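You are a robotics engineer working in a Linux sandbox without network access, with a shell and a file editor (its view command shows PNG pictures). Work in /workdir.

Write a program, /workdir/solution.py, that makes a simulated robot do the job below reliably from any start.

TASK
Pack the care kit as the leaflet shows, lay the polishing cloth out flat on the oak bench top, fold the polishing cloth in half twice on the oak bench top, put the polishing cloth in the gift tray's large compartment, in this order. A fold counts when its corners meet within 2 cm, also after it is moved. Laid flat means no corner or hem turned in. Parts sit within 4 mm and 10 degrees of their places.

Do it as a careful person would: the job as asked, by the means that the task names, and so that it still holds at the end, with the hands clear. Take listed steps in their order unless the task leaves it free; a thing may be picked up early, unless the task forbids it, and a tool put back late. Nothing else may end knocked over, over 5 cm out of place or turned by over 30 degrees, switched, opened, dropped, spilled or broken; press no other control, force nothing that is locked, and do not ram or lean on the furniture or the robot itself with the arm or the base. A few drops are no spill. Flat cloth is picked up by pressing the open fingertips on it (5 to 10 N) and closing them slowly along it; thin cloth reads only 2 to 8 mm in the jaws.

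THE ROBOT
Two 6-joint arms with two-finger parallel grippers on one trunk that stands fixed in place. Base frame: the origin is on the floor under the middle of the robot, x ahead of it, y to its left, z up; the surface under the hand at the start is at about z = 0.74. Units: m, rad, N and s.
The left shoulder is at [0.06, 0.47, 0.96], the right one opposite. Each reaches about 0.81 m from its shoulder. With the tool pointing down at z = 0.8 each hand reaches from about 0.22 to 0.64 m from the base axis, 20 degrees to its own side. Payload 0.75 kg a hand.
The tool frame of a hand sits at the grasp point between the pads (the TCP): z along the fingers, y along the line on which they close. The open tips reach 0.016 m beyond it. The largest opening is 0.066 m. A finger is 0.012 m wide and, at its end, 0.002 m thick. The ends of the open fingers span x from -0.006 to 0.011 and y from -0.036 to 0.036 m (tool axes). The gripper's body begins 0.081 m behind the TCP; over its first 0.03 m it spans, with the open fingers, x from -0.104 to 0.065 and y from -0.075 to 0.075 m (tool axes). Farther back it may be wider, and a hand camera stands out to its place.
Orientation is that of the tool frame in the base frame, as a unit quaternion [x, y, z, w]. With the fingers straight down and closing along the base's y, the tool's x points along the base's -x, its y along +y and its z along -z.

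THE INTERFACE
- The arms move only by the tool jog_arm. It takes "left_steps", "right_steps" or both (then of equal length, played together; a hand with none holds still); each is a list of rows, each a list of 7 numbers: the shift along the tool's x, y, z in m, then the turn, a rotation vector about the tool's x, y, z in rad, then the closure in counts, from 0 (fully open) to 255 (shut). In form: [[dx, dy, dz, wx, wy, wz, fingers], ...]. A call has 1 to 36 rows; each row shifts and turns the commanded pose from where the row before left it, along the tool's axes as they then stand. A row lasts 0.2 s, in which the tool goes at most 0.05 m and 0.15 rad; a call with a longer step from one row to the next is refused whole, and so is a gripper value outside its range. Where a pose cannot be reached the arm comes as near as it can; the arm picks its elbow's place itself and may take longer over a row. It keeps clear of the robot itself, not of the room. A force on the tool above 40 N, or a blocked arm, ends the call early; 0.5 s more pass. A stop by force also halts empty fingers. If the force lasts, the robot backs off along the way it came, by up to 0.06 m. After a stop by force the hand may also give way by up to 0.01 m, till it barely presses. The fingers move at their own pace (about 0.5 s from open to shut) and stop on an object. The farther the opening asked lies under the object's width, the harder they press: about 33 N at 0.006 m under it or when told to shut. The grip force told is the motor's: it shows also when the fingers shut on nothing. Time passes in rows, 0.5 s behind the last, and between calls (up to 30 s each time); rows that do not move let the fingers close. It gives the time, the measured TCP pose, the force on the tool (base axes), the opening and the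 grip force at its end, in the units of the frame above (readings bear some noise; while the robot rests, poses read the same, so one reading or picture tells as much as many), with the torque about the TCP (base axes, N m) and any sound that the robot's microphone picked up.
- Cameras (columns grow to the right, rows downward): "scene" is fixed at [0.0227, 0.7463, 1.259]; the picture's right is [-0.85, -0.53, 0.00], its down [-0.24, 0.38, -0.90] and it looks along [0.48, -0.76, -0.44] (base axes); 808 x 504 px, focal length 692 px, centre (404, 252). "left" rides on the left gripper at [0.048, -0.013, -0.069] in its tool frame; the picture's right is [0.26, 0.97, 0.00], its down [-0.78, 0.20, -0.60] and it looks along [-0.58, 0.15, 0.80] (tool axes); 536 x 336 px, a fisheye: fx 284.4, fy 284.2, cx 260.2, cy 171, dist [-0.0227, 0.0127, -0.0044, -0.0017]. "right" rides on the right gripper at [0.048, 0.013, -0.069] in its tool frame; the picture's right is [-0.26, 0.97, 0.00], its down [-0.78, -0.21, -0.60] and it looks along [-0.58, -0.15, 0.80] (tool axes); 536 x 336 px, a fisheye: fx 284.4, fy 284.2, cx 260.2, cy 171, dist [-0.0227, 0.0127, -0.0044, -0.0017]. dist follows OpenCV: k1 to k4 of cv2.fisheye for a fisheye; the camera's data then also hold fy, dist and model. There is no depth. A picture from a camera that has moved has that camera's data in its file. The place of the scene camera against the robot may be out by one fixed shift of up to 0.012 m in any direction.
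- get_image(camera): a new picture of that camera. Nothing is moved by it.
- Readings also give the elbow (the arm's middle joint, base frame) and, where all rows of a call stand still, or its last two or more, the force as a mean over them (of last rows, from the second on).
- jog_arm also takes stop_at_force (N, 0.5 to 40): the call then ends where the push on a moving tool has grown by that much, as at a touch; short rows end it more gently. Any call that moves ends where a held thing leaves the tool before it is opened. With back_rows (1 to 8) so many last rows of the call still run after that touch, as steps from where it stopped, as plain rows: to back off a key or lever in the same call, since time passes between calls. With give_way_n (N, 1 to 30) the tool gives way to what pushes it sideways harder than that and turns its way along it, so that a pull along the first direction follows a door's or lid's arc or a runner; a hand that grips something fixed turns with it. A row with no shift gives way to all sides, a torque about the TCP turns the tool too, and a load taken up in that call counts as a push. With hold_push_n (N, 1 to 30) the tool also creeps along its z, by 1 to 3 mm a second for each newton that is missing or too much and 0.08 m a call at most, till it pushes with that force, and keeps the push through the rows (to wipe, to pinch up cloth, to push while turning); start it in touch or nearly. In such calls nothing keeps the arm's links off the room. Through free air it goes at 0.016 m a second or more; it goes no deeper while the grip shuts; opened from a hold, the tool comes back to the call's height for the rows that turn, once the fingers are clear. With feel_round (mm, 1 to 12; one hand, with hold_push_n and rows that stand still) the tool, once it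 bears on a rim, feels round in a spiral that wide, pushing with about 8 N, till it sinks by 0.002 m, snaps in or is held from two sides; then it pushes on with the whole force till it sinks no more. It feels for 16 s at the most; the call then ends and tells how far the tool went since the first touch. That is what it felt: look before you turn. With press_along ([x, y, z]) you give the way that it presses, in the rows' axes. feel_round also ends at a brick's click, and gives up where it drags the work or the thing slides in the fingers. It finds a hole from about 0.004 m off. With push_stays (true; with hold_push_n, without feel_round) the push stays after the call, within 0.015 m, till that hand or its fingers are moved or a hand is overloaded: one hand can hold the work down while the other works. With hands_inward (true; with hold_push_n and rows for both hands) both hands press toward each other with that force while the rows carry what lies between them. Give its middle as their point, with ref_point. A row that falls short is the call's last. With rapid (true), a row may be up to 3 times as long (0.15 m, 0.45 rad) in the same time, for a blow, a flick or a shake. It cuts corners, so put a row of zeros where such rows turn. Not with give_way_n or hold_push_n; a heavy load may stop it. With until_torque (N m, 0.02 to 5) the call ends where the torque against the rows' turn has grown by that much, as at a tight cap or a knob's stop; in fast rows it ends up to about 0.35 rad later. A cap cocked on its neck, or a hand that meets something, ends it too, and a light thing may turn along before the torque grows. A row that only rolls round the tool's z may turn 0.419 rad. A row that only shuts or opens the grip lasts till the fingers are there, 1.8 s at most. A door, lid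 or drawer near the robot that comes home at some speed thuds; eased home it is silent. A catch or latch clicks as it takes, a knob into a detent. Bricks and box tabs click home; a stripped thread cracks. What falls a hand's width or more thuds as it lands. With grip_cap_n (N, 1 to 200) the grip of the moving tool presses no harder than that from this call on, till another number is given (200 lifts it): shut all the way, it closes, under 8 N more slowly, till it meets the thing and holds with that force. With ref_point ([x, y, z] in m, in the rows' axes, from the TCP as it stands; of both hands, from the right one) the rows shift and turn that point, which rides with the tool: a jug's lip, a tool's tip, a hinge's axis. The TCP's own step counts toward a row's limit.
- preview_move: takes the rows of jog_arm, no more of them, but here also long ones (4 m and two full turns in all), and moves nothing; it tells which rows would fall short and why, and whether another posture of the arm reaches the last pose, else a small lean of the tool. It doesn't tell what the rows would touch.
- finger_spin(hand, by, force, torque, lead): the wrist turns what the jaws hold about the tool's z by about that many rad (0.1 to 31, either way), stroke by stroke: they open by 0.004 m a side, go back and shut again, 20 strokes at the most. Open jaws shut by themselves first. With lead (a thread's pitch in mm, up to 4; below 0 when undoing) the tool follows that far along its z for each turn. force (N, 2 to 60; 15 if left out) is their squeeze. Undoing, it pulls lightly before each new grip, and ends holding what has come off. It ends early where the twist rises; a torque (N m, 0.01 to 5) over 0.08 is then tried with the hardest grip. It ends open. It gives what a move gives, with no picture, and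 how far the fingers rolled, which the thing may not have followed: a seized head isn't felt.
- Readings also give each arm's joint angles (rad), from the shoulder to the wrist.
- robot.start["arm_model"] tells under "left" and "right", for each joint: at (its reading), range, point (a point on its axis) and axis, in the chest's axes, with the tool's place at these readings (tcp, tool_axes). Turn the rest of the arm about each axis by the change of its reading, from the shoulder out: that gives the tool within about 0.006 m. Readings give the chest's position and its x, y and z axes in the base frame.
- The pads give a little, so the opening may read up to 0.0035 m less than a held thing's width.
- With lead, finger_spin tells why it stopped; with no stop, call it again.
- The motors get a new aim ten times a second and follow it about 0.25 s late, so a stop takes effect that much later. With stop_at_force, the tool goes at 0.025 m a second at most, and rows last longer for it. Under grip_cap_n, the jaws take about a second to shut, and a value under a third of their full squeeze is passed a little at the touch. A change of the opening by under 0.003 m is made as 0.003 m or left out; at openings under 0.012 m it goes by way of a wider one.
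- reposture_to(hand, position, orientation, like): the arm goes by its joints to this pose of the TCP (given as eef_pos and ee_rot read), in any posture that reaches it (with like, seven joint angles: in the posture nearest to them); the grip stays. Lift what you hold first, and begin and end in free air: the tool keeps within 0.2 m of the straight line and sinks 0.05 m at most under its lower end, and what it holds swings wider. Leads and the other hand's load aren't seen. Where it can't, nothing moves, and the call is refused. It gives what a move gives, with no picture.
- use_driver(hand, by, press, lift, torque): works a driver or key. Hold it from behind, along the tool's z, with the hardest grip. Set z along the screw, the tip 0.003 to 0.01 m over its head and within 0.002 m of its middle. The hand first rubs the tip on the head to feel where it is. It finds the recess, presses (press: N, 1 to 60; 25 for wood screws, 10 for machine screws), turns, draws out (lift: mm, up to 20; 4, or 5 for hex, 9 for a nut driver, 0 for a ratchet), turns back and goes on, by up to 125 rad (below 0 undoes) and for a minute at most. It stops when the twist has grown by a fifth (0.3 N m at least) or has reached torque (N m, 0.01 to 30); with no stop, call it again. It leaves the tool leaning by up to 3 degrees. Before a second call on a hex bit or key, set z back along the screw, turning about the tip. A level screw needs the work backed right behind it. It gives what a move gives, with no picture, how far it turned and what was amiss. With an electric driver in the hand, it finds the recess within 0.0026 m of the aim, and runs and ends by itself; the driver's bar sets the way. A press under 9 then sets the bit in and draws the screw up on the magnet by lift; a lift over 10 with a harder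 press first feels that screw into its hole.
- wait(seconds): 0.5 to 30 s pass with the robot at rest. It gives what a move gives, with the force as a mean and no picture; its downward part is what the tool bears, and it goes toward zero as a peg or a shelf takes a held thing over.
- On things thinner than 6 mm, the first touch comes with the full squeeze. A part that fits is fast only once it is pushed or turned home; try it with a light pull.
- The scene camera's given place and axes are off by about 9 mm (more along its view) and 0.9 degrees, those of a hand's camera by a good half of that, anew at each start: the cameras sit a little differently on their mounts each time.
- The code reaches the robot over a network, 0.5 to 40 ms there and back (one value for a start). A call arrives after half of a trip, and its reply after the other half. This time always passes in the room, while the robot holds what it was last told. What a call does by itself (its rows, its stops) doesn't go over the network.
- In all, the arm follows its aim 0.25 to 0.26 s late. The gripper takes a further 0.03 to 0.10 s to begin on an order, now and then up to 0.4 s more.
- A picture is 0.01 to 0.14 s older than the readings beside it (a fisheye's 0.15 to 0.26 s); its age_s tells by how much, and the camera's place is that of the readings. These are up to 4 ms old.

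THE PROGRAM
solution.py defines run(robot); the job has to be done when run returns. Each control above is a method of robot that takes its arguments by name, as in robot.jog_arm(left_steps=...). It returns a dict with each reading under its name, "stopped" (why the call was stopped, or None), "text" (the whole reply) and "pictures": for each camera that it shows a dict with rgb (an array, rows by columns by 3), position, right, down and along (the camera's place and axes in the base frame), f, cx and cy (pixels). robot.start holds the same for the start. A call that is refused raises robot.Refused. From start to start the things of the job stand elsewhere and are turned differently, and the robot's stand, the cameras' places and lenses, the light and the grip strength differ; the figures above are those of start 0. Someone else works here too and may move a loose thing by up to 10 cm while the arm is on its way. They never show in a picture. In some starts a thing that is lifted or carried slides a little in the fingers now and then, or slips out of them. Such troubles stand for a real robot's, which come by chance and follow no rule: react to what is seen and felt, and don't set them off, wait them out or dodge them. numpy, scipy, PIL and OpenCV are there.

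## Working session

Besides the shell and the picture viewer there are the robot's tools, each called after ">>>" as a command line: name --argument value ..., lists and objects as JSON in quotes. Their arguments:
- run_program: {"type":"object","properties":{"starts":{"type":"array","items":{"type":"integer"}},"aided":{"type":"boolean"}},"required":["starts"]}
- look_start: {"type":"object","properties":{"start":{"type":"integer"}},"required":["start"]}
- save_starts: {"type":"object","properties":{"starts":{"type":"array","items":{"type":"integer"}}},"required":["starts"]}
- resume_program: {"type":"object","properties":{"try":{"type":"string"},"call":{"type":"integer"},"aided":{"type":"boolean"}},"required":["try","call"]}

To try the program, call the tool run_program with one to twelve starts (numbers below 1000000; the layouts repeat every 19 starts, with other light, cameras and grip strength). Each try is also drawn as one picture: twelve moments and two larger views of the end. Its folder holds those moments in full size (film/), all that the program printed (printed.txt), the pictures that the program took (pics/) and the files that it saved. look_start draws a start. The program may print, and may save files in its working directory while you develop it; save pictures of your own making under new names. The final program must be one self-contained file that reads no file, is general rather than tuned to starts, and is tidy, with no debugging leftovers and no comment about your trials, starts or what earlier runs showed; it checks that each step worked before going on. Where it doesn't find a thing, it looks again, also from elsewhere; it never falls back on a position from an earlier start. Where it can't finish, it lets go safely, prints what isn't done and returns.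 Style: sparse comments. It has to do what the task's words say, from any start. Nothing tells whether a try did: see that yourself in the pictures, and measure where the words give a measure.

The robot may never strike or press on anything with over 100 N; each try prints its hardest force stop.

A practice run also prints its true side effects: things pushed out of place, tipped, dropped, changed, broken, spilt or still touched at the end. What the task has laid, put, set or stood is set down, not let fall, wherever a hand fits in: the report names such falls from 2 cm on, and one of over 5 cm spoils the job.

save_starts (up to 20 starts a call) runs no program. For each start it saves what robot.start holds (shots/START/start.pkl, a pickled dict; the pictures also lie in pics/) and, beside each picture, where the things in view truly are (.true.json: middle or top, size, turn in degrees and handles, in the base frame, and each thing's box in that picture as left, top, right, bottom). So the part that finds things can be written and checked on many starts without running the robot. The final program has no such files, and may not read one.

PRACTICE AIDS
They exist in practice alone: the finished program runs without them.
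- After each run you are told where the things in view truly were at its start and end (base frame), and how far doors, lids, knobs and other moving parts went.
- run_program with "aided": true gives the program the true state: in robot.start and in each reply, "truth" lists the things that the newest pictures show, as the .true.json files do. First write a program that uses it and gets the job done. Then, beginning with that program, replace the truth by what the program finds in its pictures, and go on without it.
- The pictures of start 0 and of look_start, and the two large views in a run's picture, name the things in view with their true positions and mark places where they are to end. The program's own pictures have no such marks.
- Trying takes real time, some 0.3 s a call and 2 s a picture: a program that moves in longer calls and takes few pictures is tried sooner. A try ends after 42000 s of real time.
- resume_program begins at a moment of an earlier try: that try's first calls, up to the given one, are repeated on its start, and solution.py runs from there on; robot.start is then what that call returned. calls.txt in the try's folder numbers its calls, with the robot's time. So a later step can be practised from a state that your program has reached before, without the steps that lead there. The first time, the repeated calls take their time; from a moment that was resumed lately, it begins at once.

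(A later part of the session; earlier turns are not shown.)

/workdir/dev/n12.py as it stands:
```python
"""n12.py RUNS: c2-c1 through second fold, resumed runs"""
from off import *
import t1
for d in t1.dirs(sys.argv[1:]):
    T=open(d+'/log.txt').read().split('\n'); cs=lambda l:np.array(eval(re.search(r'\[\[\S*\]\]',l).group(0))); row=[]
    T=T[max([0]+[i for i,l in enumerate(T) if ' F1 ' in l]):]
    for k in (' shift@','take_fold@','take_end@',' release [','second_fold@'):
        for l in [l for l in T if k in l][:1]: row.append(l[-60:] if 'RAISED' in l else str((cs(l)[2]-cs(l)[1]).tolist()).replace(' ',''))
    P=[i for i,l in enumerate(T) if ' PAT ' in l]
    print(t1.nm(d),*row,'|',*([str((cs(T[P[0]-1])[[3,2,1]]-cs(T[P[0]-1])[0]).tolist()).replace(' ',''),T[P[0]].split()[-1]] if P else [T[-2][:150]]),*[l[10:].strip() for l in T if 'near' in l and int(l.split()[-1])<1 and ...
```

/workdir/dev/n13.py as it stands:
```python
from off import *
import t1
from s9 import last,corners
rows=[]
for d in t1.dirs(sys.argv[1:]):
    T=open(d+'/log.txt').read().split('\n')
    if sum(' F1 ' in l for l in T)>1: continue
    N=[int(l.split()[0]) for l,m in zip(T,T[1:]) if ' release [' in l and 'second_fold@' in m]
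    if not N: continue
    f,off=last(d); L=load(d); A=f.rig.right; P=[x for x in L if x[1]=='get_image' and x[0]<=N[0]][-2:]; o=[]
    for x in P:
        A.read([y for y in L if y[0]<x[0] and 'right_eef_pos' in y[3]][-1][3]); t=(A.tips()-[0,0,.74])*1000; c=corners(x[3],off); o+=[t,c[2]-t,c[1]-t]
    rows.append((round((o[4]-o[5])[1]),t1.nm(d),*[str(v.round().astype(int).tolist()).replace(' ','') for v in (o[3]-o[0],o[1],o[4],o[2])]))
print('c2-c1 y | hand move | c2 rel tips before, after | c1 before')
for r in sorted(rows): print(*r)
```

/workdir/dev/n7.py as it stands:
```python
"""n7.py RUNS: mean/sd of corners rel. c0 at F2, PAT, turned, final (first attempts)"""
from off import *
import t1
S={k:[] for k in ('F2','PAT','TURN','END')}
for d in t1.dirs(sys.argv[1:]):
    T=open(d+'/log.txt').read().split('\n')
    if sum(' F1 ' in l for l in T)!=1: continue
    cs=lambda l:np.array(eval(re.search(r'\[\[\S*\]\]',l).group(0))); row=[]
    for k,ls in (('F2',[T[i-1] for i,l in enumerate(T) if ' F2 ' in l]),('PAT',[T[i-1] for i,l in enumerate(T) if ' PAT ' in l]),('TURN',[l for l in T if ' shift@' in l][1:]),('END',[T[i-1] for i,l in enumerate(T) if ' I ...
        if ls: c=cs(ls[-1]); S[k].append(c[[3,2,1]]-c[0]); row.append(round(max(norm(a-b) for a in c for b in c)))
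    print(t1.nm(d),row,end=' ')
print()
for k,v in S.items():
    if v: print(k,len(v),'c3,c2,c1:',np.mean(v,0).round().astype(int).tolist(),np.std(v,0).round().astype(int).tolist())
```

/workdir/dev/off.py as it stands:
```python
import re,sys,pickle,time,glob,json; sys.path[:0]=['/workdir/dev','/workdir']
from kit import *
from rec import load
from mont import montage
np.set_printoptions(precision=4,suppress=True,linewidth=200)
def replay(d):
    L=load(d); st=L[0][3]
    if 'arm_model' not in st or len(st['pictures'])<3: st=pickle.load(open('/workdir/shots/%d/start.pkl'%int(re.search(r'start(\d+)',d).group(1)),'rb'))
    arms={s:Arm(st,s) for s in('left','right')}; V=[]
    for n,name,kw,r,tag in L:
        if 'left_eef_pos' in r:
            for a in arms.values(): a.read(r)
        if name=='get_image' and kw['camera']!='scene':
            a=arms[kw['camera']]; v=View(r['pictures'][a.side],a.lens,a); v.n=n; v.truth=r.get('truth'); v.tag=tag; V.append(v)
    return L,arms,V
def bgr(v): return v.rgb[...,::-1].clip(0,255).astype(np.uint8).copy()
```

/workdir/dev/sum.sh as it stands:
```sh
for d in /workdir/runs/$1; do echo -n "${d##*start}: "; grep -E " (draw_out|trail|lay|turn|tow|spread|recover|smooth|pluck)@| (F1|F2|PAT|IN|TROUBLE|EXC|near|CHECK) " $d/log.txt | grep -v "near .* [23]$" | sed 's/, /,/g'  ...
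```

>>> run_program --starts '[200,201,202,203,204,205,206,207,208,209,210,215]' --aided true

```text
start 200: the program ran to its end; ended at 566 s after 291 calls; force stops 0; side effects: care basket was pushed out of place; picture: runs/172_start200/film.png
truly, at the start (base frame, m): silver dip jar middle [0.447, 0.243, 0.772], turned -78.0 degrees; gem wash bottle middle [0.627, 0.261, 0.756], turned 88.0 degrees; rouge stick middle [0.301, 0.342, 0.75], turned 0.0 degrees; polish stick middle [0.315, 0.206, 0.77], turned 113.0 degrees; buffing block middle [0.326, 0.265, 0.771], turned -90.0 degrees; polishing cloth middle [0.592, -0.406, 0.759], its own corners [[0.633, -0.285, 0.781], [0.475, -0.374, 0.745], [0.54, -0.52, 0.745], [0.694, -0.422, 0.747]], 40% lying open; oak bench top top [0.645, 0.085, 0.74], turned -90.0 degrees; gift tray's large compartment top [0.396, 0.085, 0.745], turned -90.0 degrees; gift tray middle [0.43, 0.085, 0.753], turned -90.0 degrees; care goods board middle [0.44, 0.265, 0.744], turned -90.0 degrees
truly, at the end (base frame, m): silver dip jar middle [0.447, 0.243, 0.772], turned -78.0 degrees; gem wash bottle middle [0.627, 0.261, 0.756], turned 88.0 degrees; rouge stick middle [0.301, 0.342, 0.75], turned 0.0 degrees; polish stick middle [0.316, 0.204, 0.768], turned 104.0 degrees; buffing block middle [0.326, 0.265, 0.771], turned -90.0 degrees; polishing cloth middle [0.394, 0.078, 0.75], its own corners [[0.322, 0.019, 0.746], [0.322, 0.021, 0.754], [0.32, 0.021, 0.751], [0.326, 0.017, 0.748]], 25% lying open; oak bench top top [0.645, 0.085, 0.74], turned -90.0 degrees; gift tray's large compartment top [0.395, 0.082, 0.745], turned -89.0 degrees; gift tray middle [0.43, 0.083, 0.753], turned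 -89.0 degrees; care goods board middle [0.44, 0.265, 0.744], turned -90.0 degrees; care kit leaflet middle [0.75, 0.059, 0.873], turned -93.0 degrees

start 201: the program ran to its end; ended at 556 s after 291 calls; force stops 0; side effects: care basket was pushed out of place; picture: runs/172_start201/film.png
truly, at the start (base frame, m): silver dip jar middle [0.449, 0.317, 0.768], turned -91.0 degrees; gem wash bottle middle [0.508, 0.237, 0.786], turned 137.0 degrees; rouge stick middle [0.498, 0.298, 0.78], turned -154.0 degrees; polish stick middle [0.386, 0.204, 0.771], turned -105.0 degrees; buffing block middle [0.285, 0.256, 0.768], turned -104.0 degrees; polishing cloth middle [0.662, -0.488, 0.759], its own corners [[0.777, -0.434, 0.781], [0.604, -0.381, 0.745], [0.543, -0.529, 0.745], [0.72, -0.573, 0.747]], 41% lying open; oak bench top top [0.645, 0.085, 0.74], turned -90.0 degrees; gift tray's large compartment top [0.396, 0.085, 0.745], turned -90.0 degrees; care goods board middle [0.448, 0.265, 0.744], turned -88.0 degrees; gift tray middle [0.43, 0.085, 0.753], turned -90.0 degrees; care kit leaflet middle [0.794, 0.135, 0.873], turned -83.0 degrees
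truly, at the end (base frame, m): silver dip jar middle [0.449, 0.317, 0.768], turned -91.0 degrees; gem wash bottle middle [0.508, 0.237, 0.786], turned 137.0 degrees; rouge stick middle [0.498, 0.298, 0.78], turned -154.0 degrees; polish stick middle [0.386, 0.204, 0.771], turned -104.0 degrees; buffing block middle [0.285, 0.256, 0.768], turned -104.0 degrees; polishing cloth middle [0.403, 0.082, 0.75], its own corners [[0.346, 0.007, 0.746], [0.341, 0.007, 0.753], [0.344, 0.013, 0.749], [0.354, 0.008, 0.747]], 26% lying open; oak bench top top [0.645, 0.085, 0.74], turned -90.0 degrees; gift tray's large compartment top [0.396, 0.085, 0.745], turned -90.0 degrees; gift tray middle [0.43, 0.085, 0.753], turned -90.0 degrees; care goods board middle [0.448, 0.265, 0.744], turned -88.0 degrees; care kit leaflet middle [0.794, 0.135, 0.873], turned -83.0 degrees

start 202: the program ran to its end; ended at 530 s after 277 calls; force stops 0; side effects: care basket was pushed out of place; picture: runs/172_start202/film.png
truly, at the start (base frame, m): silver dip jar middle [0.455, 0.251, 0.772], turned -118.0 degrees; gem wash bottle middle [0.636, 0.231, 0.755], turned -93.0 degrees; rouge stick middle [0.391, 0.206, 0.769], turned 108.0 degrees; polish stick middle [0.277, 0.283, 0.772], turned 47.0 degrees; buffing block middle [0.34, 0.315, 0.768], turned -17.0 degrees; polishing cloth middle [0.513, -0.402, 0.759], its own corners [[0.621, -0.333, 0.781], [0.442, -0.305, 0.745], [0.402, -0.459, 0.745], [0.583, -0.478, 0.747]], 41% lying open; oak bench top top [0.645, 0.085, 0.74], turned -90.0 degrees; gift tray's large compartment top [0.396, 0.085, 0.745], turned -90.0 degrees; care goods board middle [0.44, 0.265, 0.744], turned -90.0 degrees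; gift tray middle [0.43, 0.085, 0.753], turned -90.0 degrees; small basket middle [0.51, -0.4, 0.77], turned -105.0 degrees
truly, at the end (base frame, m): silver dip jar middle [0.455, 0.251, 0.772], turned -118.0 degrees; gem wash bottle middle [0.636, 0.231, 0.755], turned -93.0 degrees; rouge stick middle [0.391, 0.205, 0.769], turned 105.0 degrees; polish stick middle [0.277, 0.283, 0.772], turned 47.0 degrees; buffing block middle [0.34, 0.316, 0.768], turned -17.0 degrees; polishing cloth middle [0.402, 0.078, 0.749], its own corners [[0.338, 0.009, 0.746], [0.335, 0.007, 0.752], [0.339, 0.013, 0.749], [0.346, 0.007, 0.748]], 26% lying open; oak bench top top [0.645, 0.085, 0.74], turned -90.0 degrees; gift tray's large compartment top [0.396, 0.083, 0.745], turned -90.0 degrees; gift tray middle [0.43, 0.084, 0.753], turned -90.0 degrees; care goods board middle [0.44, 0.265, 0.744], turned -90.0 degrees; care kit leaflet middle [0.792, 0.108, 0.873], turned -100.0 degrees

start 203: the program ran to its end; ended at 567 s after 295 calls; force stops 0; side effects: care basket was pushed out of place; picture: runs/172_start203/film.png
truly, at the start (base frame, m): silver dip jar middle [0.489, 0.235, 0.772], turned 81.0 degrees; gem wash bottle middle [0.398, 0.267, 0.786], turned -148.0 degrees; rouge stick middle [0.336, 0.341, 0.75], turned 180.0 degrees; polish stick middle [0.285, 0.35, 0.75], turned 6.0 degrees; buffing block middle [0.326, 0.265, 0.771], turned -90.0 degrees; polishing cloth middle [0.705, -0.418, 0.759], its own corners [[0.786, -0.319, 0.781], [0.607, -0.347, 0.745], [0.616, -0.507, 0.745], [0.795, -0.469, 0.747]], 40% lying open; oak bench top top [0.645, 0.085, 0.74], turned -90.0 degrees; gift tray's large compartment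 top [0.396, 0.085, 0.745], turned -90.0 degrees; gift tray middle [0.43, 0.085, 0.753], turned -90.0 degrees; care goods board middle [0.44, 0.265, 0.744], turned -90.0 degrees
truly, at the end (base frame, m): silver dip jar middle [0.489, 0.235, 0.772], turned 81.0 degrees; gem wash bottle middle [0.398, 0.267, 0.786], turned -148.0 degrees; rouge stick middle [0.336, 0.341, 0.75], turned 180.0 degrees; polish stick middle [0.285, 0.35, 0.75], turned 6.0 degrees; buffing block middle [0.326, 0.265, 0.771], turned -90.0 degrees; polishing cloth middle [0.388, 0.069, 0.75], its own corners [[0.32, 0.012, 0.746], [0.313, 0.01, 0.752], [0.316, -0.001, 0.751], [0.325, 0.013, 0.747]], 29% lying open; oak bench top top [0.645, 0.085, 0.74], turned -90.0 degrees; gift tray's large compartment top [0.395, 0.085, 0.745], turned -90.0 degrees; gift tray middle [0.43, 0.085, 0.753], turned -90.0 degrees; care goods board middle [0.44, 0.265, 0.744], turned -90.0 degrees; care kit leaflet middle [0.751, 0.112, 0.873], turned -101.0 degrees

start 204: the program ran to its end; ended at 526 s after 271 calls; force stops 0; side effects: care basket was pushed out of place; picture: runs/172_start204/film.png
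truly, at the start (base frame, m): silver dip jar middle [0.396, 0.267, 0.772], turned -87.0 degrees; gem wash bottle middle [0.567, 0.206, 0.755], turned 38.0 degrees; rouge stick middle [0.412, 0.22, 0.772], turned -92.0 degrees; polish stick middle [0.295, 0.251, 0.78], turned 23.0 degrees; buffing block middle [0.489, 0.278, 0.771], turned -87.0 degrees; polishing cloth middle [0.67, -0.454, 0.759], its own corners [[0.745, -0.351, 0.781], [0.568, -0.389, 0.745], [0.587, -0.548, 0.745], [0.763, -0.5, 0.747]], 39% lying open; oak bench top top [0.595, 0.085, 0.74], turned -90.0 degrees; gift tray's large compartment top [0.346, 0.085, 0.745], turned -90.0 degrees; gift tray middle [0.38, 0.085, 0.753], turned -90.0 degrees; care goods board middle [0.393, 0.267, 0.744], turned -87.0 degrees; care kit leaflet middle [0.716, 0.157, 0.873], turned -87.0 degrees
truly, at the end (base frame, m): silver dip jar middle [0.396, 0.267, 0.772], turned -87.0 degrees; gem wash bottle middle [0.567, 0.206, 0.755], turned 38.0 degrees; rouge stick middle [0.412, 0.22, 0.772], turned -92.0 degrees; polish stick middle [0.295, 0.251, 0.78], turned 23.0 degrees; buffing block middle [0.489, 0.278, 0.771], turned -87.0 degrees; polishing cloth middle [0.345, 0.075, 0.75], its own corners [[0.279, 0.009, 0.746], [0.274, 0.01, 0.755], [0.276, 0.011, 0.752], [0.286, 0.009, 0.747]], 26% lying open; oak bench top top [0.595, 0.085, 0.74], turned -90.0 degrees; gift tray's large compartment top [0.346, 0.083, 0.745], turned -90.0 degrees; gift tray middle [0.38, 0.083, 0.753], turned -90.0 degrees; care goods board middle [0.393, 0.267, 0.744], turned -87.0 degrees; care kit leaflet middle [0.716, 0.157, 0.873], turned -87.0 degrees

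start 205: the program ran to its end; ended at 530 s after 282 calls; force stops 0; side effects: care basket was pushed out of place; picture: runs/172_start205/film.png
truly, at the start (base frame, m): silver dip jar middle [0.51, 0.313, 0.769], turned 91.0 degrees; gem wash bottle middle [0.389, 0.298, 0.786], turned 175.0 degrees; rouge stick middle [0.514, 0.249, 0.78], turned 118.0 degrees; polish stick middle [0.433, 0.285, 0.78], turned -125.0 degrees; buffing block middle [0.267, 0.323, 0.751], turned -74.0 degrees; polishing cloth middle [0.49, -0.396, 0.759], its own corners [[0.601, -0.333, 0.781], [0.424, -0.295, 0.745], [0.375, -0.447, 0.745], [0.555, -0.476, 0.747]], 40% lying open; oak bench top top [0.645, 0.085, 0.74], turned -90.0 degrees; gift tray's large compartment top [0.396, 0.085, 0.745], turned -90.0 degrees; gift tray middle [0.43, 0.085, 0.753], turned -90.0 degrees; care goods board middle [0.443, 0.276, 0.744], turned -99.0 degrees; small basket middle [0.487, -0.394, 0.77], turned -108.0 degrees
truly, at the end (base frame, m): silver dip jar middle [0.51, 0.313, 0.769], turned 91.0 degrees; gem wash bottle middle [0.389, 0.298, 0.786], turned 175.0 degrees; rouge stick middle [0.514, 0.249, 0.78], turned 118.0 degrees; polish stick middle [0.433, 0.285, 0.78], turned -125.0 degrees; buffing block middle [0.267, 0.323, 0.751], turned -74.0 degrees; polishing cloth middle [0.384, 0.079, 0.75], its own corners [[0.31, 0.027, 0.746], [0.308, 0.017, 0.753], [0.33, 0.018, 0.747], [0.317, 0.025, 0.751]], 27% lying open; oak bench top top [0.645, 0.085, 0.74], turned -90.0 degrees; gift tray's large compartment top [0.395, 0.085, 0.745], turned -90.0 degrees; gift tray middle [0.43, 0.085, 0.753], turned -90.0 degrees; care goods board middle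 [0.443, 0.276, 0.744], turned -99.0 degrees

start 206: the program ran to its end; ended at 560 s after 288 calls; force stops 0; side effects: care basket was pushed out of place; picture: runs/172_start206/film.png
truly, at the start (base frame, m): silver dip jar middle [0.446, 0.282, 0.772], turned -124.0 degrees; gem wash bottle middle [0.578, 0.291, 0.786], turned -110.0 degrees; rouge stick middle [0.343, 0.338, 0.75], turned 179.0 degrees; polish stick middle [0.526, 0.342, 0.75], turned 180.0 degrees; buffing block middle [0.306, 0.265, 0.771], turned 180.0 degrees; polishing cloth middle [0.532, -0.412, 0.759], its own corners [[0.575, -0.292, 0.781], [0.416, -0.378, 0.745], [0.477, -0.525, 0.745], [0.633, -0.431, 0.747]], 40% lying open; oak bench top top [0.645, 0.085, 0.74], turned -90.0 degrees; gift tray's large compartment top [0.396, 0.085, 0.745], turned -90.0 degrees; care goods board middle [0.444, 0.26, 0.744], turned -90.0 degrees; gift tray middle [0.43, 0.085, 0.753], turned -90.0 degrees; small basket middle [0.528, -0.413, 0.77], turned -67.0 degrees
truly, at the end (base frame, m): silver dip jar middle [0.446, 0.282, 0.772], turned -124.0 degrees; gem wash bottle middle [0.578, 0.291, 0.786], turned -110.0 degrees; rouge stick middle [0.343, 0.338, 0.75], turned 179.0 degrees; polish stick middle [0.526, 0.342, 0.75], turned 180.0 degrees; buffing block middle [0.306, 0.265, 0.771], turned 180.0 degrees; polishing cloth middle [0.397, 0.09, 0.75], its own corners [[0.323, 0.033, 0.746], [0.324, 0.026, 0.752], [0.325, 0.028, 0.749], [0.331, 0.032, 0.747]], 26% lying open; oak bench top top [0.645, 0.085, 0.74], turned -90.0 degrees; gift tray's large compartment top [0.396, 0.085, 0.745], turned -90.0 degrees; gift tray middle [0.43, 0.085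, 0.753], turned -90.0 degrees; care goods board middle [0.444, 0.26, 0.744], turned -90.0 degrees; care kit leaflet middle [0.76, -0.011, 0.873], turned -91.0 degrees

start 207: the program ran to its end; ended at 537 s after 288 calls; force stops 0; side effects: care basket was pushed out of place; picture: runs/172_start207/film.png
truly, at the start (base frame, m): silver dip jar middle [0.481, 0.285, 0.772], turned -170.0 degrees; gem wash bottle middle [0.542, 0.253, 0.786], turned 158.0 degrees; rouge stick middle [0.394, 0.254, 0.78], turned 77.0 degrees; polish stick middle [0.351, 0.206, 0.77], turned -150.0 degrees; buffing block middle [0.337, 0.291, 0.771], turned -96.0 degrees; polishing cloth middle [0.512, -0.339, 0.759], its own corners [[0.617, -0.265, 0.781], [0.437, -0.245, 0.745], [0.404, -0.401, 0.745], [0.586, -0.412, 0.747]], 40% lying open; oak bench top top [0.645, 0.085, 0.74], turned -90.0 degrees; gift tray's large compartment top [0.396, 0.085, 0.745], turned -90.0 degrees; gift tray middle [0.43, 0.085, 0.753], turned -90.0 degrees; care goods board middle [0.44, 0.265, 0.744], turned -90.0 degrees; small basket middle [0.509, -0.337, 0.77], turned -102.0 degrees
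truly, at the end (base frame, m): silver dip jar middle [0.481, 0.285, 0.772], turned -170.0 degrees; gem wash bottle middle [0.542, 0.253, 0.786], turned 158.0 degrees; rouge stick middle [0.394, 0.254, 0.78], turned 77.0 degrees; polish stick middle [0.352, 0.206, 0.77], turned -149.0 degrees; buffing block middle [0.337, 0.291, 0.771], turned -96.0 degrees; polishing cloth middle [0.398, 0.086, 0.751], its own corners [[0.322, 0.032, 0.746], [0.323, 0.026, 0.754], [0.326, 0.026, 0.749], [0.331, 0.032, 0.748]], 25% lying open; oak bench top top [0.645, 0.085, 0.74], turned -90.0 degrees; gift tray's large compartment top [0.396, 0.085, 0.745], turned -90.0 degrees; gift tray middle [0.43, 0.085, 0.753], turned -90.0 degrees; care goods board middle [0.44, 0.265, 0.744], turned -90.0 degrees; care kit leaflet middle [0.79, 0.068, 0.873], turned -78.0 degrees

start 208: the program ran to its end; ended at 574 s after 295 calls; force stops 0; side effects: care basket was pushed out of place; picture: runs/172_start208/film.png
truly, at the start (base frame, m): silver dip jar middle [0.404, 0.25, 0.772], turned -83.0 degrees; gem wash bottle middle [0.462, 0.25, 0.786], turned 39.0 degrees; rouge stick middle [0.344, 0.35, 0.75], turned -1.0 degrees; polish stick middle [0.411, 0.314, 0.772], turned 106.0 degrees; buffing block middle [0.3, 0.213, 0.764], turned 91.0 degrees; polishing cloth middle [0.632, -0.434, 0.759], its own corners [[0.709, -0.332, 0.781], [0.531, -0.367, 0.745], [0.547, -0.526, 0.745], [0.723, -0.481, 0.747]], 41% lying open; oak bench top top [0.645, 0.085, 0.74], turned -90.0 degrees; gift tray's large compartment top [0.396, 0.085, 0.745], turned -90.0 degrees; care goods board middle [0.44, 0.265, 0.744], turned -90.0 degrees; gift tray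 middle [0.43, 0.085, 0.753], turned -90.0 degrees; small basket middle [0.628, -0.433, 0.77], turned -85.0 degrees; care kit leaflet middle [0.777, 0.204, 0.873], turned -95.0 degrees
truly, at the end (base frame, m): silver dip jar middle [0.404, 0.25, 0.772], turned -83.0 degrees; gem wash bottle middle [0.462, 0.25, 0.786], turned 39.0 degrees; rouge stick middle [0.344, 0.35, 0.75], turned -1.0 degrees; polish stick middle [0.411, 0.314, 0.772], turned 106.0 degrees; buffing block middle [0.3, 0.213, 0.764], turned 91.0 degrees; polishing cloth middle [0.389, 0.087, 0.75], its own corners [[0.318, 0.033, 0.746], [0.311, 0.025, 0.754], [0.314, 0.022, 0.75], [0.324, 0.033, 0.748]], 28% lying open; oak bench top top [0.645, 0.085, 0.74], turned -90.0 degrees; gift tray's large compartment top [0.395, 0.085, 0.745], turned -90.0 degrees; gift tray middle [0.43, 0.085, 0.753], turned -90.0 degrees; care goods board middle [0.44, 0.265, 0.744], turned -90.0 degrees

start 209: the program ran to its end; ended at 538 s after 273 calls; force stops 0; side effects: care basket was pushed out of place; picture: runs/172_start209/film.png
truly, at the start (base frame, m): silver dip jar middle [0.445, 0.251, 0.772], turned 136.0 degrees; gem wash bottle middle [0.594, 0.18, 0.755], turned -173.0 degrees; rouge stick middle [0.316, 0.266, 0.78], turned 77.0 degrees; polish stick middle [0.387, 0.24, 0.78], turned 2.0 degrees; buffing block middle [0.367, 0.295, 0.771], turned 167.0 degrees; polishing cloth middle [0.572, -0.428, 0.759], its own corners [[0.676, -0.353, 0.781], [0.496, -0.334, 0.745], [0.464, -0.491, 0.745], [0.646, -0.5, 0.747]], 40% lying open; oak bench top top [0.645, 0.085, 0.74], turned -90.0 degrees; gift tray's large compartment top [0.396, 0.085,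 0.745], turned -90.0 degrees; gift tray middle [0.43, 0.085, 0.753], turned -90.0 degrees; care goods board middle [0.44, 0.265, 0.744], turned -90.0 degrees; care kit leaflet middle [0.77, 0.198, 0.873], turned -87.0 degrees
truly, at the end (base frame, m): silver dip jar middle [0.445, 0.251, 0.772], turned 136.0 degrees; gem wash bottle middle [0.594, 0.18, 0.755], turned -173.0 degrees; rouge stick middle [0.316, 0.266, 0.78], turned 77.0 degrees; polish stick middle [0.387, 0.24, 0.78], turned 2.0 degrees; buffing block middle [0.367, 0.295, 0.771], turned 167.0 degrees; polishing cloth middle [0.388, 0.081, 0.749], its own corners [[0.324, 0.012, 0.746], [0.319, 0.015, 0.755], [0.319, 0.017, 0.749], [0.329, 0.015, 0.748]], 26% lying open; oak bench top top [0.645, 0.085, 0.74], turned -90.0 degrees; gift tray's large compartment top [0.396, 0.085, 0.745], turned -90.0 degrees; gift tray middle [0.43, 0.085, 0.753], turned -90.0 degrees; care goods board middle [0.44, 0.265, 0.744], turned -90.0 degrees

start 210: the program ran to its end; ended at 514 s after 271 calls; force stops 0; side effects: care basket was pushed out of place; picture: runs/172_start210/film.png
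truly, at the start (base frame, m): silver dip jar middle [0.44, 0.313, 0.769], turned 39.0 degrees; gem wash bottle middle [0.545, 0.292, 0.786], turned 25.0 degrees; rouge stick middle [0.502, 0.267, 0.78], turned -91.0 degrees; polish stick middle [0.381, 0.28, 0.78], turned 82.0 degrees; buffing block middle [0.295, 0.286, 0.771], turned -71.0 degrees; polishing cloth middle [0.577, -0.387, 0.759], its own corners [[0.698, -0.346, 0.781], [0.531, -0.275, 0.745], [0.455, -0.415, 0.745], [0.626, -0.478, 0.747]], 41% lying open; oak bench top top [0.645, 0.085, 0.74], turned -90.0 degrees; gift tray's large compartment top [0.396, 0.085, 0.745], turned -90.0 degrees; care goods board middle [0.435, 0.267, 0.744], turned -91.0 degrees; gift tray middle [0.43, 0.085, 0.753], turned -90.0 degrees; care kit leaflet middle [0.764, 0.177, 0.873], turned -80.0 degrees; small basket middle [0.574, -0.384, 0.77], turned -119.0 degrees
truly, at the end (base frame, m): silver dip jar middle [0.44, 0.313, 0.769], turned 39.0 degrees; gem wash bottle middle [0.545, 0.292, 0.786], turned 25.0 degrees; rouge stick middle [0.502, 0.267, 0.78], turned -91.0 degrees; polish stick middle [0.381, 0.28, 0.78], turned 82.0 degrees; buffing block middle [0.295, 0.286, 0.771], turned -71.0 degrees; polishing cloth middle [0.397, 0.08, 0.75], its own corners [[0.329, 0.015, 0.746], [0.328, 0.017, 0.751], [0.329, 0.016, 0.749], [0.335, 0.014, 0.748]], 26% lying open; oak bench top top [0.645, 0.085, 0.74], turned -90.0 degrees; gift tray's large compartment top [0.395, 0.084, 0.745], turned -90.0 degrees; gift tray middle [0.43, 0.084, 0.753], turned -90.0 degrees; care goods board middle [0.435, 0.267, 0.744], turned -91.0 degrees; care kit leaflet middle [0.764, 0.177, 0.873], turned -80.0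 degrees; teal t-shirt middle [0.627, 0.63, 0.766], its own corners (two of the hem, then the upper outer ends) [[0.604, 0.685, 0.746], [0.651, 0.66, 0.742], [0.593, 0.621, 0.741], [0.773, 0.632, 0.747]], the middle of its top edge [0.665, 0.591, 0.742], 20% lying open

start 215: the program ran to its end; ended at 579 s after 299 calls; force stops 0; side effects: care basket was pushed out of place; picture: runs/172_start215/film.png
truly, at the start (base frame, m): silver dip jar middle [0.398, 0.268, 0.772], turned -91.0 degrees; gem wash bottle middle [0.582, 0.235, 0.757], turned -102.0 degrees; rouge stick middle [0.452, 0.318, 0.772], turned 114.0 degrees; polish stick middle [0.323, 0.208, 0.768], turned 129.0 degrees; buffing block middle [0.283, 0.32, 0.768], turned -52.0 degrees; polishing cloth middle [0.525, -0.379, 0.759], its own corners [[0.608, -0.282, 0.781], [0.429, -0.306, 0.745], [0.435, -0.466, 0.745], [0.614, -0.431, 0.747]], 40% lying open; oak bench top top [0.595, 0.085, 0.74], turned -90.0 degrees; gift tray's large compartment top [0.346, 0.085, 0.745], turned -90.0 degrees; care goods board middle [0.394, 0.268, 0.744], turned -91.0 degrees; gift tray middle [0.38, 0.085, 0.753], turned -90.0 degrees; care kit leaflet middle [0.736, 0.131, 0.873], turned -79.0 degrees
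truly, at the end (base frame, m): silver dip jar middle [0.398, 0.268, 0.772], turned -91.0 degrees; gem wash bottle middle [0.582, 0.234, 0.757], turned -102.0 degrees; rouge stick middle [0.452, 0.318, 0.772], turned 114.0 degrees; polish stick middle [0.323, 0.208, 0.767], turned 128.0 degrees; buffing block middle [0.283, 0.32, 0.768], turned -52.0 degrees; polishing cloth middle [0.335, 0.078, 0.749], its own corners [[0.263, 0.017, 0.746], [0.265, 0.018, 0.752], [0.267, 0.015, 0.751], [0.268, 0.013, 0.749]], 26% lying open; oak bench top top [0.595, 0.085, 0.74], turned -90.0 degrees; gift tray's large compartment top [0.345, 0.085, 0.745], turned -90.0 degrees; gift tray middle [0.38, 0.085, 0.753], turned -90.0 degrees; care goods board middle [0.394, 0.268, 0.744], turned -91.0 degrees; teal t-shirt middle [0.577, 0.63, 0.766], its own corners (two of the hem, then the upper outer ends) [[0.554, 0.685, 0.746], [0.601, 0.66, 0.742], [0.543, 0.621, 0.741], [0.723, 0.632, 0.747]], the middle of its top edge [0.615, 0.591, 0.742], 20% lying open; care kit leaflet middle [0.736, 0.131, 0.873], turned -79.0 degrees
```

```bash
cd /workdir/dev; sh sum.sh '172_*' | sed 's/\[\[[^}]*\]\]//g; s/recover[0-9]* //g; s/{[0-9]*  /{/g'; python3 n7.py 172 | tail -4; python3 n12.py 172; python3 n13.py 172
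```

```text
200: draw_out36 u36 w00 lay00 w00 smooth00 FLAT.00(179,t345) {F1 } u52 {F2  8 8} {PAT  8 8} u26 {IN  7 8} {IN  7 8} 
201: draw_out34 u35 w99 lay99 w99 smooth99 w00 FLAT.00(179,t338) {F1 } u51 {F2  18 20} {PAT  18 19} u27 {IN  12 14} {IN  13 14} 
202: draw_out37 u36 w00 lay00 w99 FLAT.99(163,t306) {F1 } u51 {F2  9 11} {PAT  9 11} u27 {IN  10 11} {IN  11 12} 
203: draw_out37 u38 w00 lay00 w00 smooth00 w00 FLAT.00(183,t347) {F1 } u52 {F2  11 16} {PAT  12 12} u27 {IN  17 17} {IN  17 17} 
204: draw_out37 u38 w99 lay99 w99 FLAT.99(159,t304) {F1 } u50 {F2  13 17} {PAT  15 16} u28 {IN  11 13} {IN  12 14} 
205: draw_out33 u35 w99 lay99 smooth99 w98 FLAT.98(174,t320) {F1 } u52 {F2  23 27} {PAT  31 31} u25 {IN  22 23} 
206: draw_out37 u38 w00 lay00 smooth00 w00 FLAT.00(176,t347) {F1 } u52 {F2  7 7} {PAT  7 8} u26 {IN  9 10} {IN  9 10} 
207: draw_out33 u38 w00 lay00 smooth00 w00 FLAT.00(174,t320) {F1 } u52 {F2  12 18} {PAT  17 17} u26 {IN  9 10} {IN  10 12} 
208: draw_out33 u35 w99 lay99 smooth99 w00 FLAT.00(183,t355) {F1 } u51 {F2  10 11} {PAT  10 11} u27 {IN  15 15} {IN  15 16} 
209: draw_out35 u35 w99 lay99 w99 FLAT.99(159,t312) {F1 } u51 {F2  12 15} {PAT  13 15} u27 {IN  10 12} {IN  10 12} 
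210: draw_out35 u37 w99 lay99 w99 FLAT.99(159,t299) {F1 } u51 {F2  9 10} {PAT  8 9} u27 {IN  6 7} {IN  8 8} 
215: draw_out38 u41 u41 w99 lay99 smooth99 w00 FLAT.00(187,t352) {F1 } u51 {F2  8 15} {PAT  8 9} u26 {IN  7 8} {IN  6 7} 
F2 12 c3,c2,c1: [[2, 6, 2], [5, 2, 5], [1, -1, 11]] [[2, 1, 2], [5, 6, 3], [5, 4, 5]]
PAT 12 c3,c2,c1: [[2, 6, 2], [6, 3, 3], [1, -2, 7]] [[2, 1, 1], [6, 8, 2], [5, 4, 1]]
TURN 12 c3,c2,c1: [[6, 0, 2], [2, -5, 4], [-3, -1, 7]] [[1, 2, 1], [9, 4, 2], [5, 4, 1]]
END 12 c3,c2,c1: [[6, -1, 2], [1, -2, 4], [-3, -2, 7]] [[2, 2, 1], [6, 6, 1], [3, 4, 1]]
172_200 [7,-8,6] [7,-7,6] [3,-5,3] [3,-3,-10] [3,-2,-3] | [[0,4,2],[4,-3,4],[2,0,7]] 8
172_201 [9,-2,10] [10,-2,10] [8,-2,2] [2,2,-8] [10,6,-6] | [[1,7,2],[1,-3,4],[-9,-8,7]] 19
172_202 [7,-4,4] [8,-4,4] [9,-4,4] [0,0,-10] [2,4,-6] | [[4,8,1],[6,2,2],[3,-1,7]] 11
172_203 [8,-6,3] [8,-7,3] [6,-5,0] [0,-2,-9] [8,3,-6] | [[2,6,1],[12,-1,2],[5,-4,5]] 12
172_204 [5,0,3] [5,0,3] [5,-4,2] [-4,-1,-6] [3,1,-3] | [[1,6,2],[-3,-5,7],[-6,-7,8]] 16
172_205 [6,-5,3] [7,-5,3] [4,-1,3] [8,13,-15] [5,10,-21] | [[3,7,4],[17,26,0],[10,3,8]] 31
172_206 [8,-1,3] [8,0,3] [9,-2,3] [-1,3,-10] [1,2,-3] | [[0,7,2],[1,3,3],[0,0,6]] 8
172_207 [8,-3,4] [8,-2,4] [8,-4,6] [-1,-1,-6] [5,3,-4] | [[1,8,2],[14,10,3],[6,4,6]] 17
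172_208 [5,-1,4] [5,-1,4] [8,-2,0] [-2,-1,-12] [4,3,-4] | [[1,7,2],[10,2,3],[5,-1,8]] 11
172_209 [7,-2,7] [7,-2,7] [7,-3,5] [6,2,-16] [6,2,-10] | [[2,6,2],[2,-2,2],[-5,-5,10]] 15
172_210 [3,-3,1] [2,-2,1] [2,-1,2] [2,0,-7] [5,2,-2] | [[2,5,1],[7,-1,3],[1,-3,5]] 9
172_215 [9,-2,2] [9,-2,2] [11,-4,2] [-3,-1,-9] [2,2,-6] | [[6,6,3],[4,4,5],[3,1,7]] 9
c2-c1 y | hand move | c2 rel tips before, after | c1 before
-3 172_200 [16,0,-33] [14,-31,5] [15,-30,3] [8,-27,15]
-2 172_203 [12,-1,-36] [11,-31,3] [13,-31,2] [9,-29,14]
-1 172_204 [14,-7,-35] [6,-37,6] [5,-35,7] [4,-35,15]
-1 172_207 [14,-3,-35] [7,-26,4] [5,-27,5] [2,-27,14]
-1 172_208 [11,0,-32] [8,-36,4] [13,-35,-1] [8,-34,15]
-1 172_215 [11,0,-36] [11,-28,-1] [8,-29,-1] [6,-28,12]
0 172_202 [12,-1,-34] [8,-34,4] [10,-33,1] [5,-34,14]
0 172_210 [14,-1,-35] [18,-32,7] [19,-32,5] [11,-33,14]
2 172_201 [14,-2,-35] [13,-33,2] [16,-33,-1] [9,-36,10]
2 172_209 [11,-2,-34] [10,-38,-1] [11,-36,-6] [0,-38,12]
3 172_206 [12,-8,-34] [10,-31,1] [11,-30,-1] [6,-34,12]
13 172_205 [11,-5,-34] [9,-30,4] [18,-15,-4] [5,-29,13]
```

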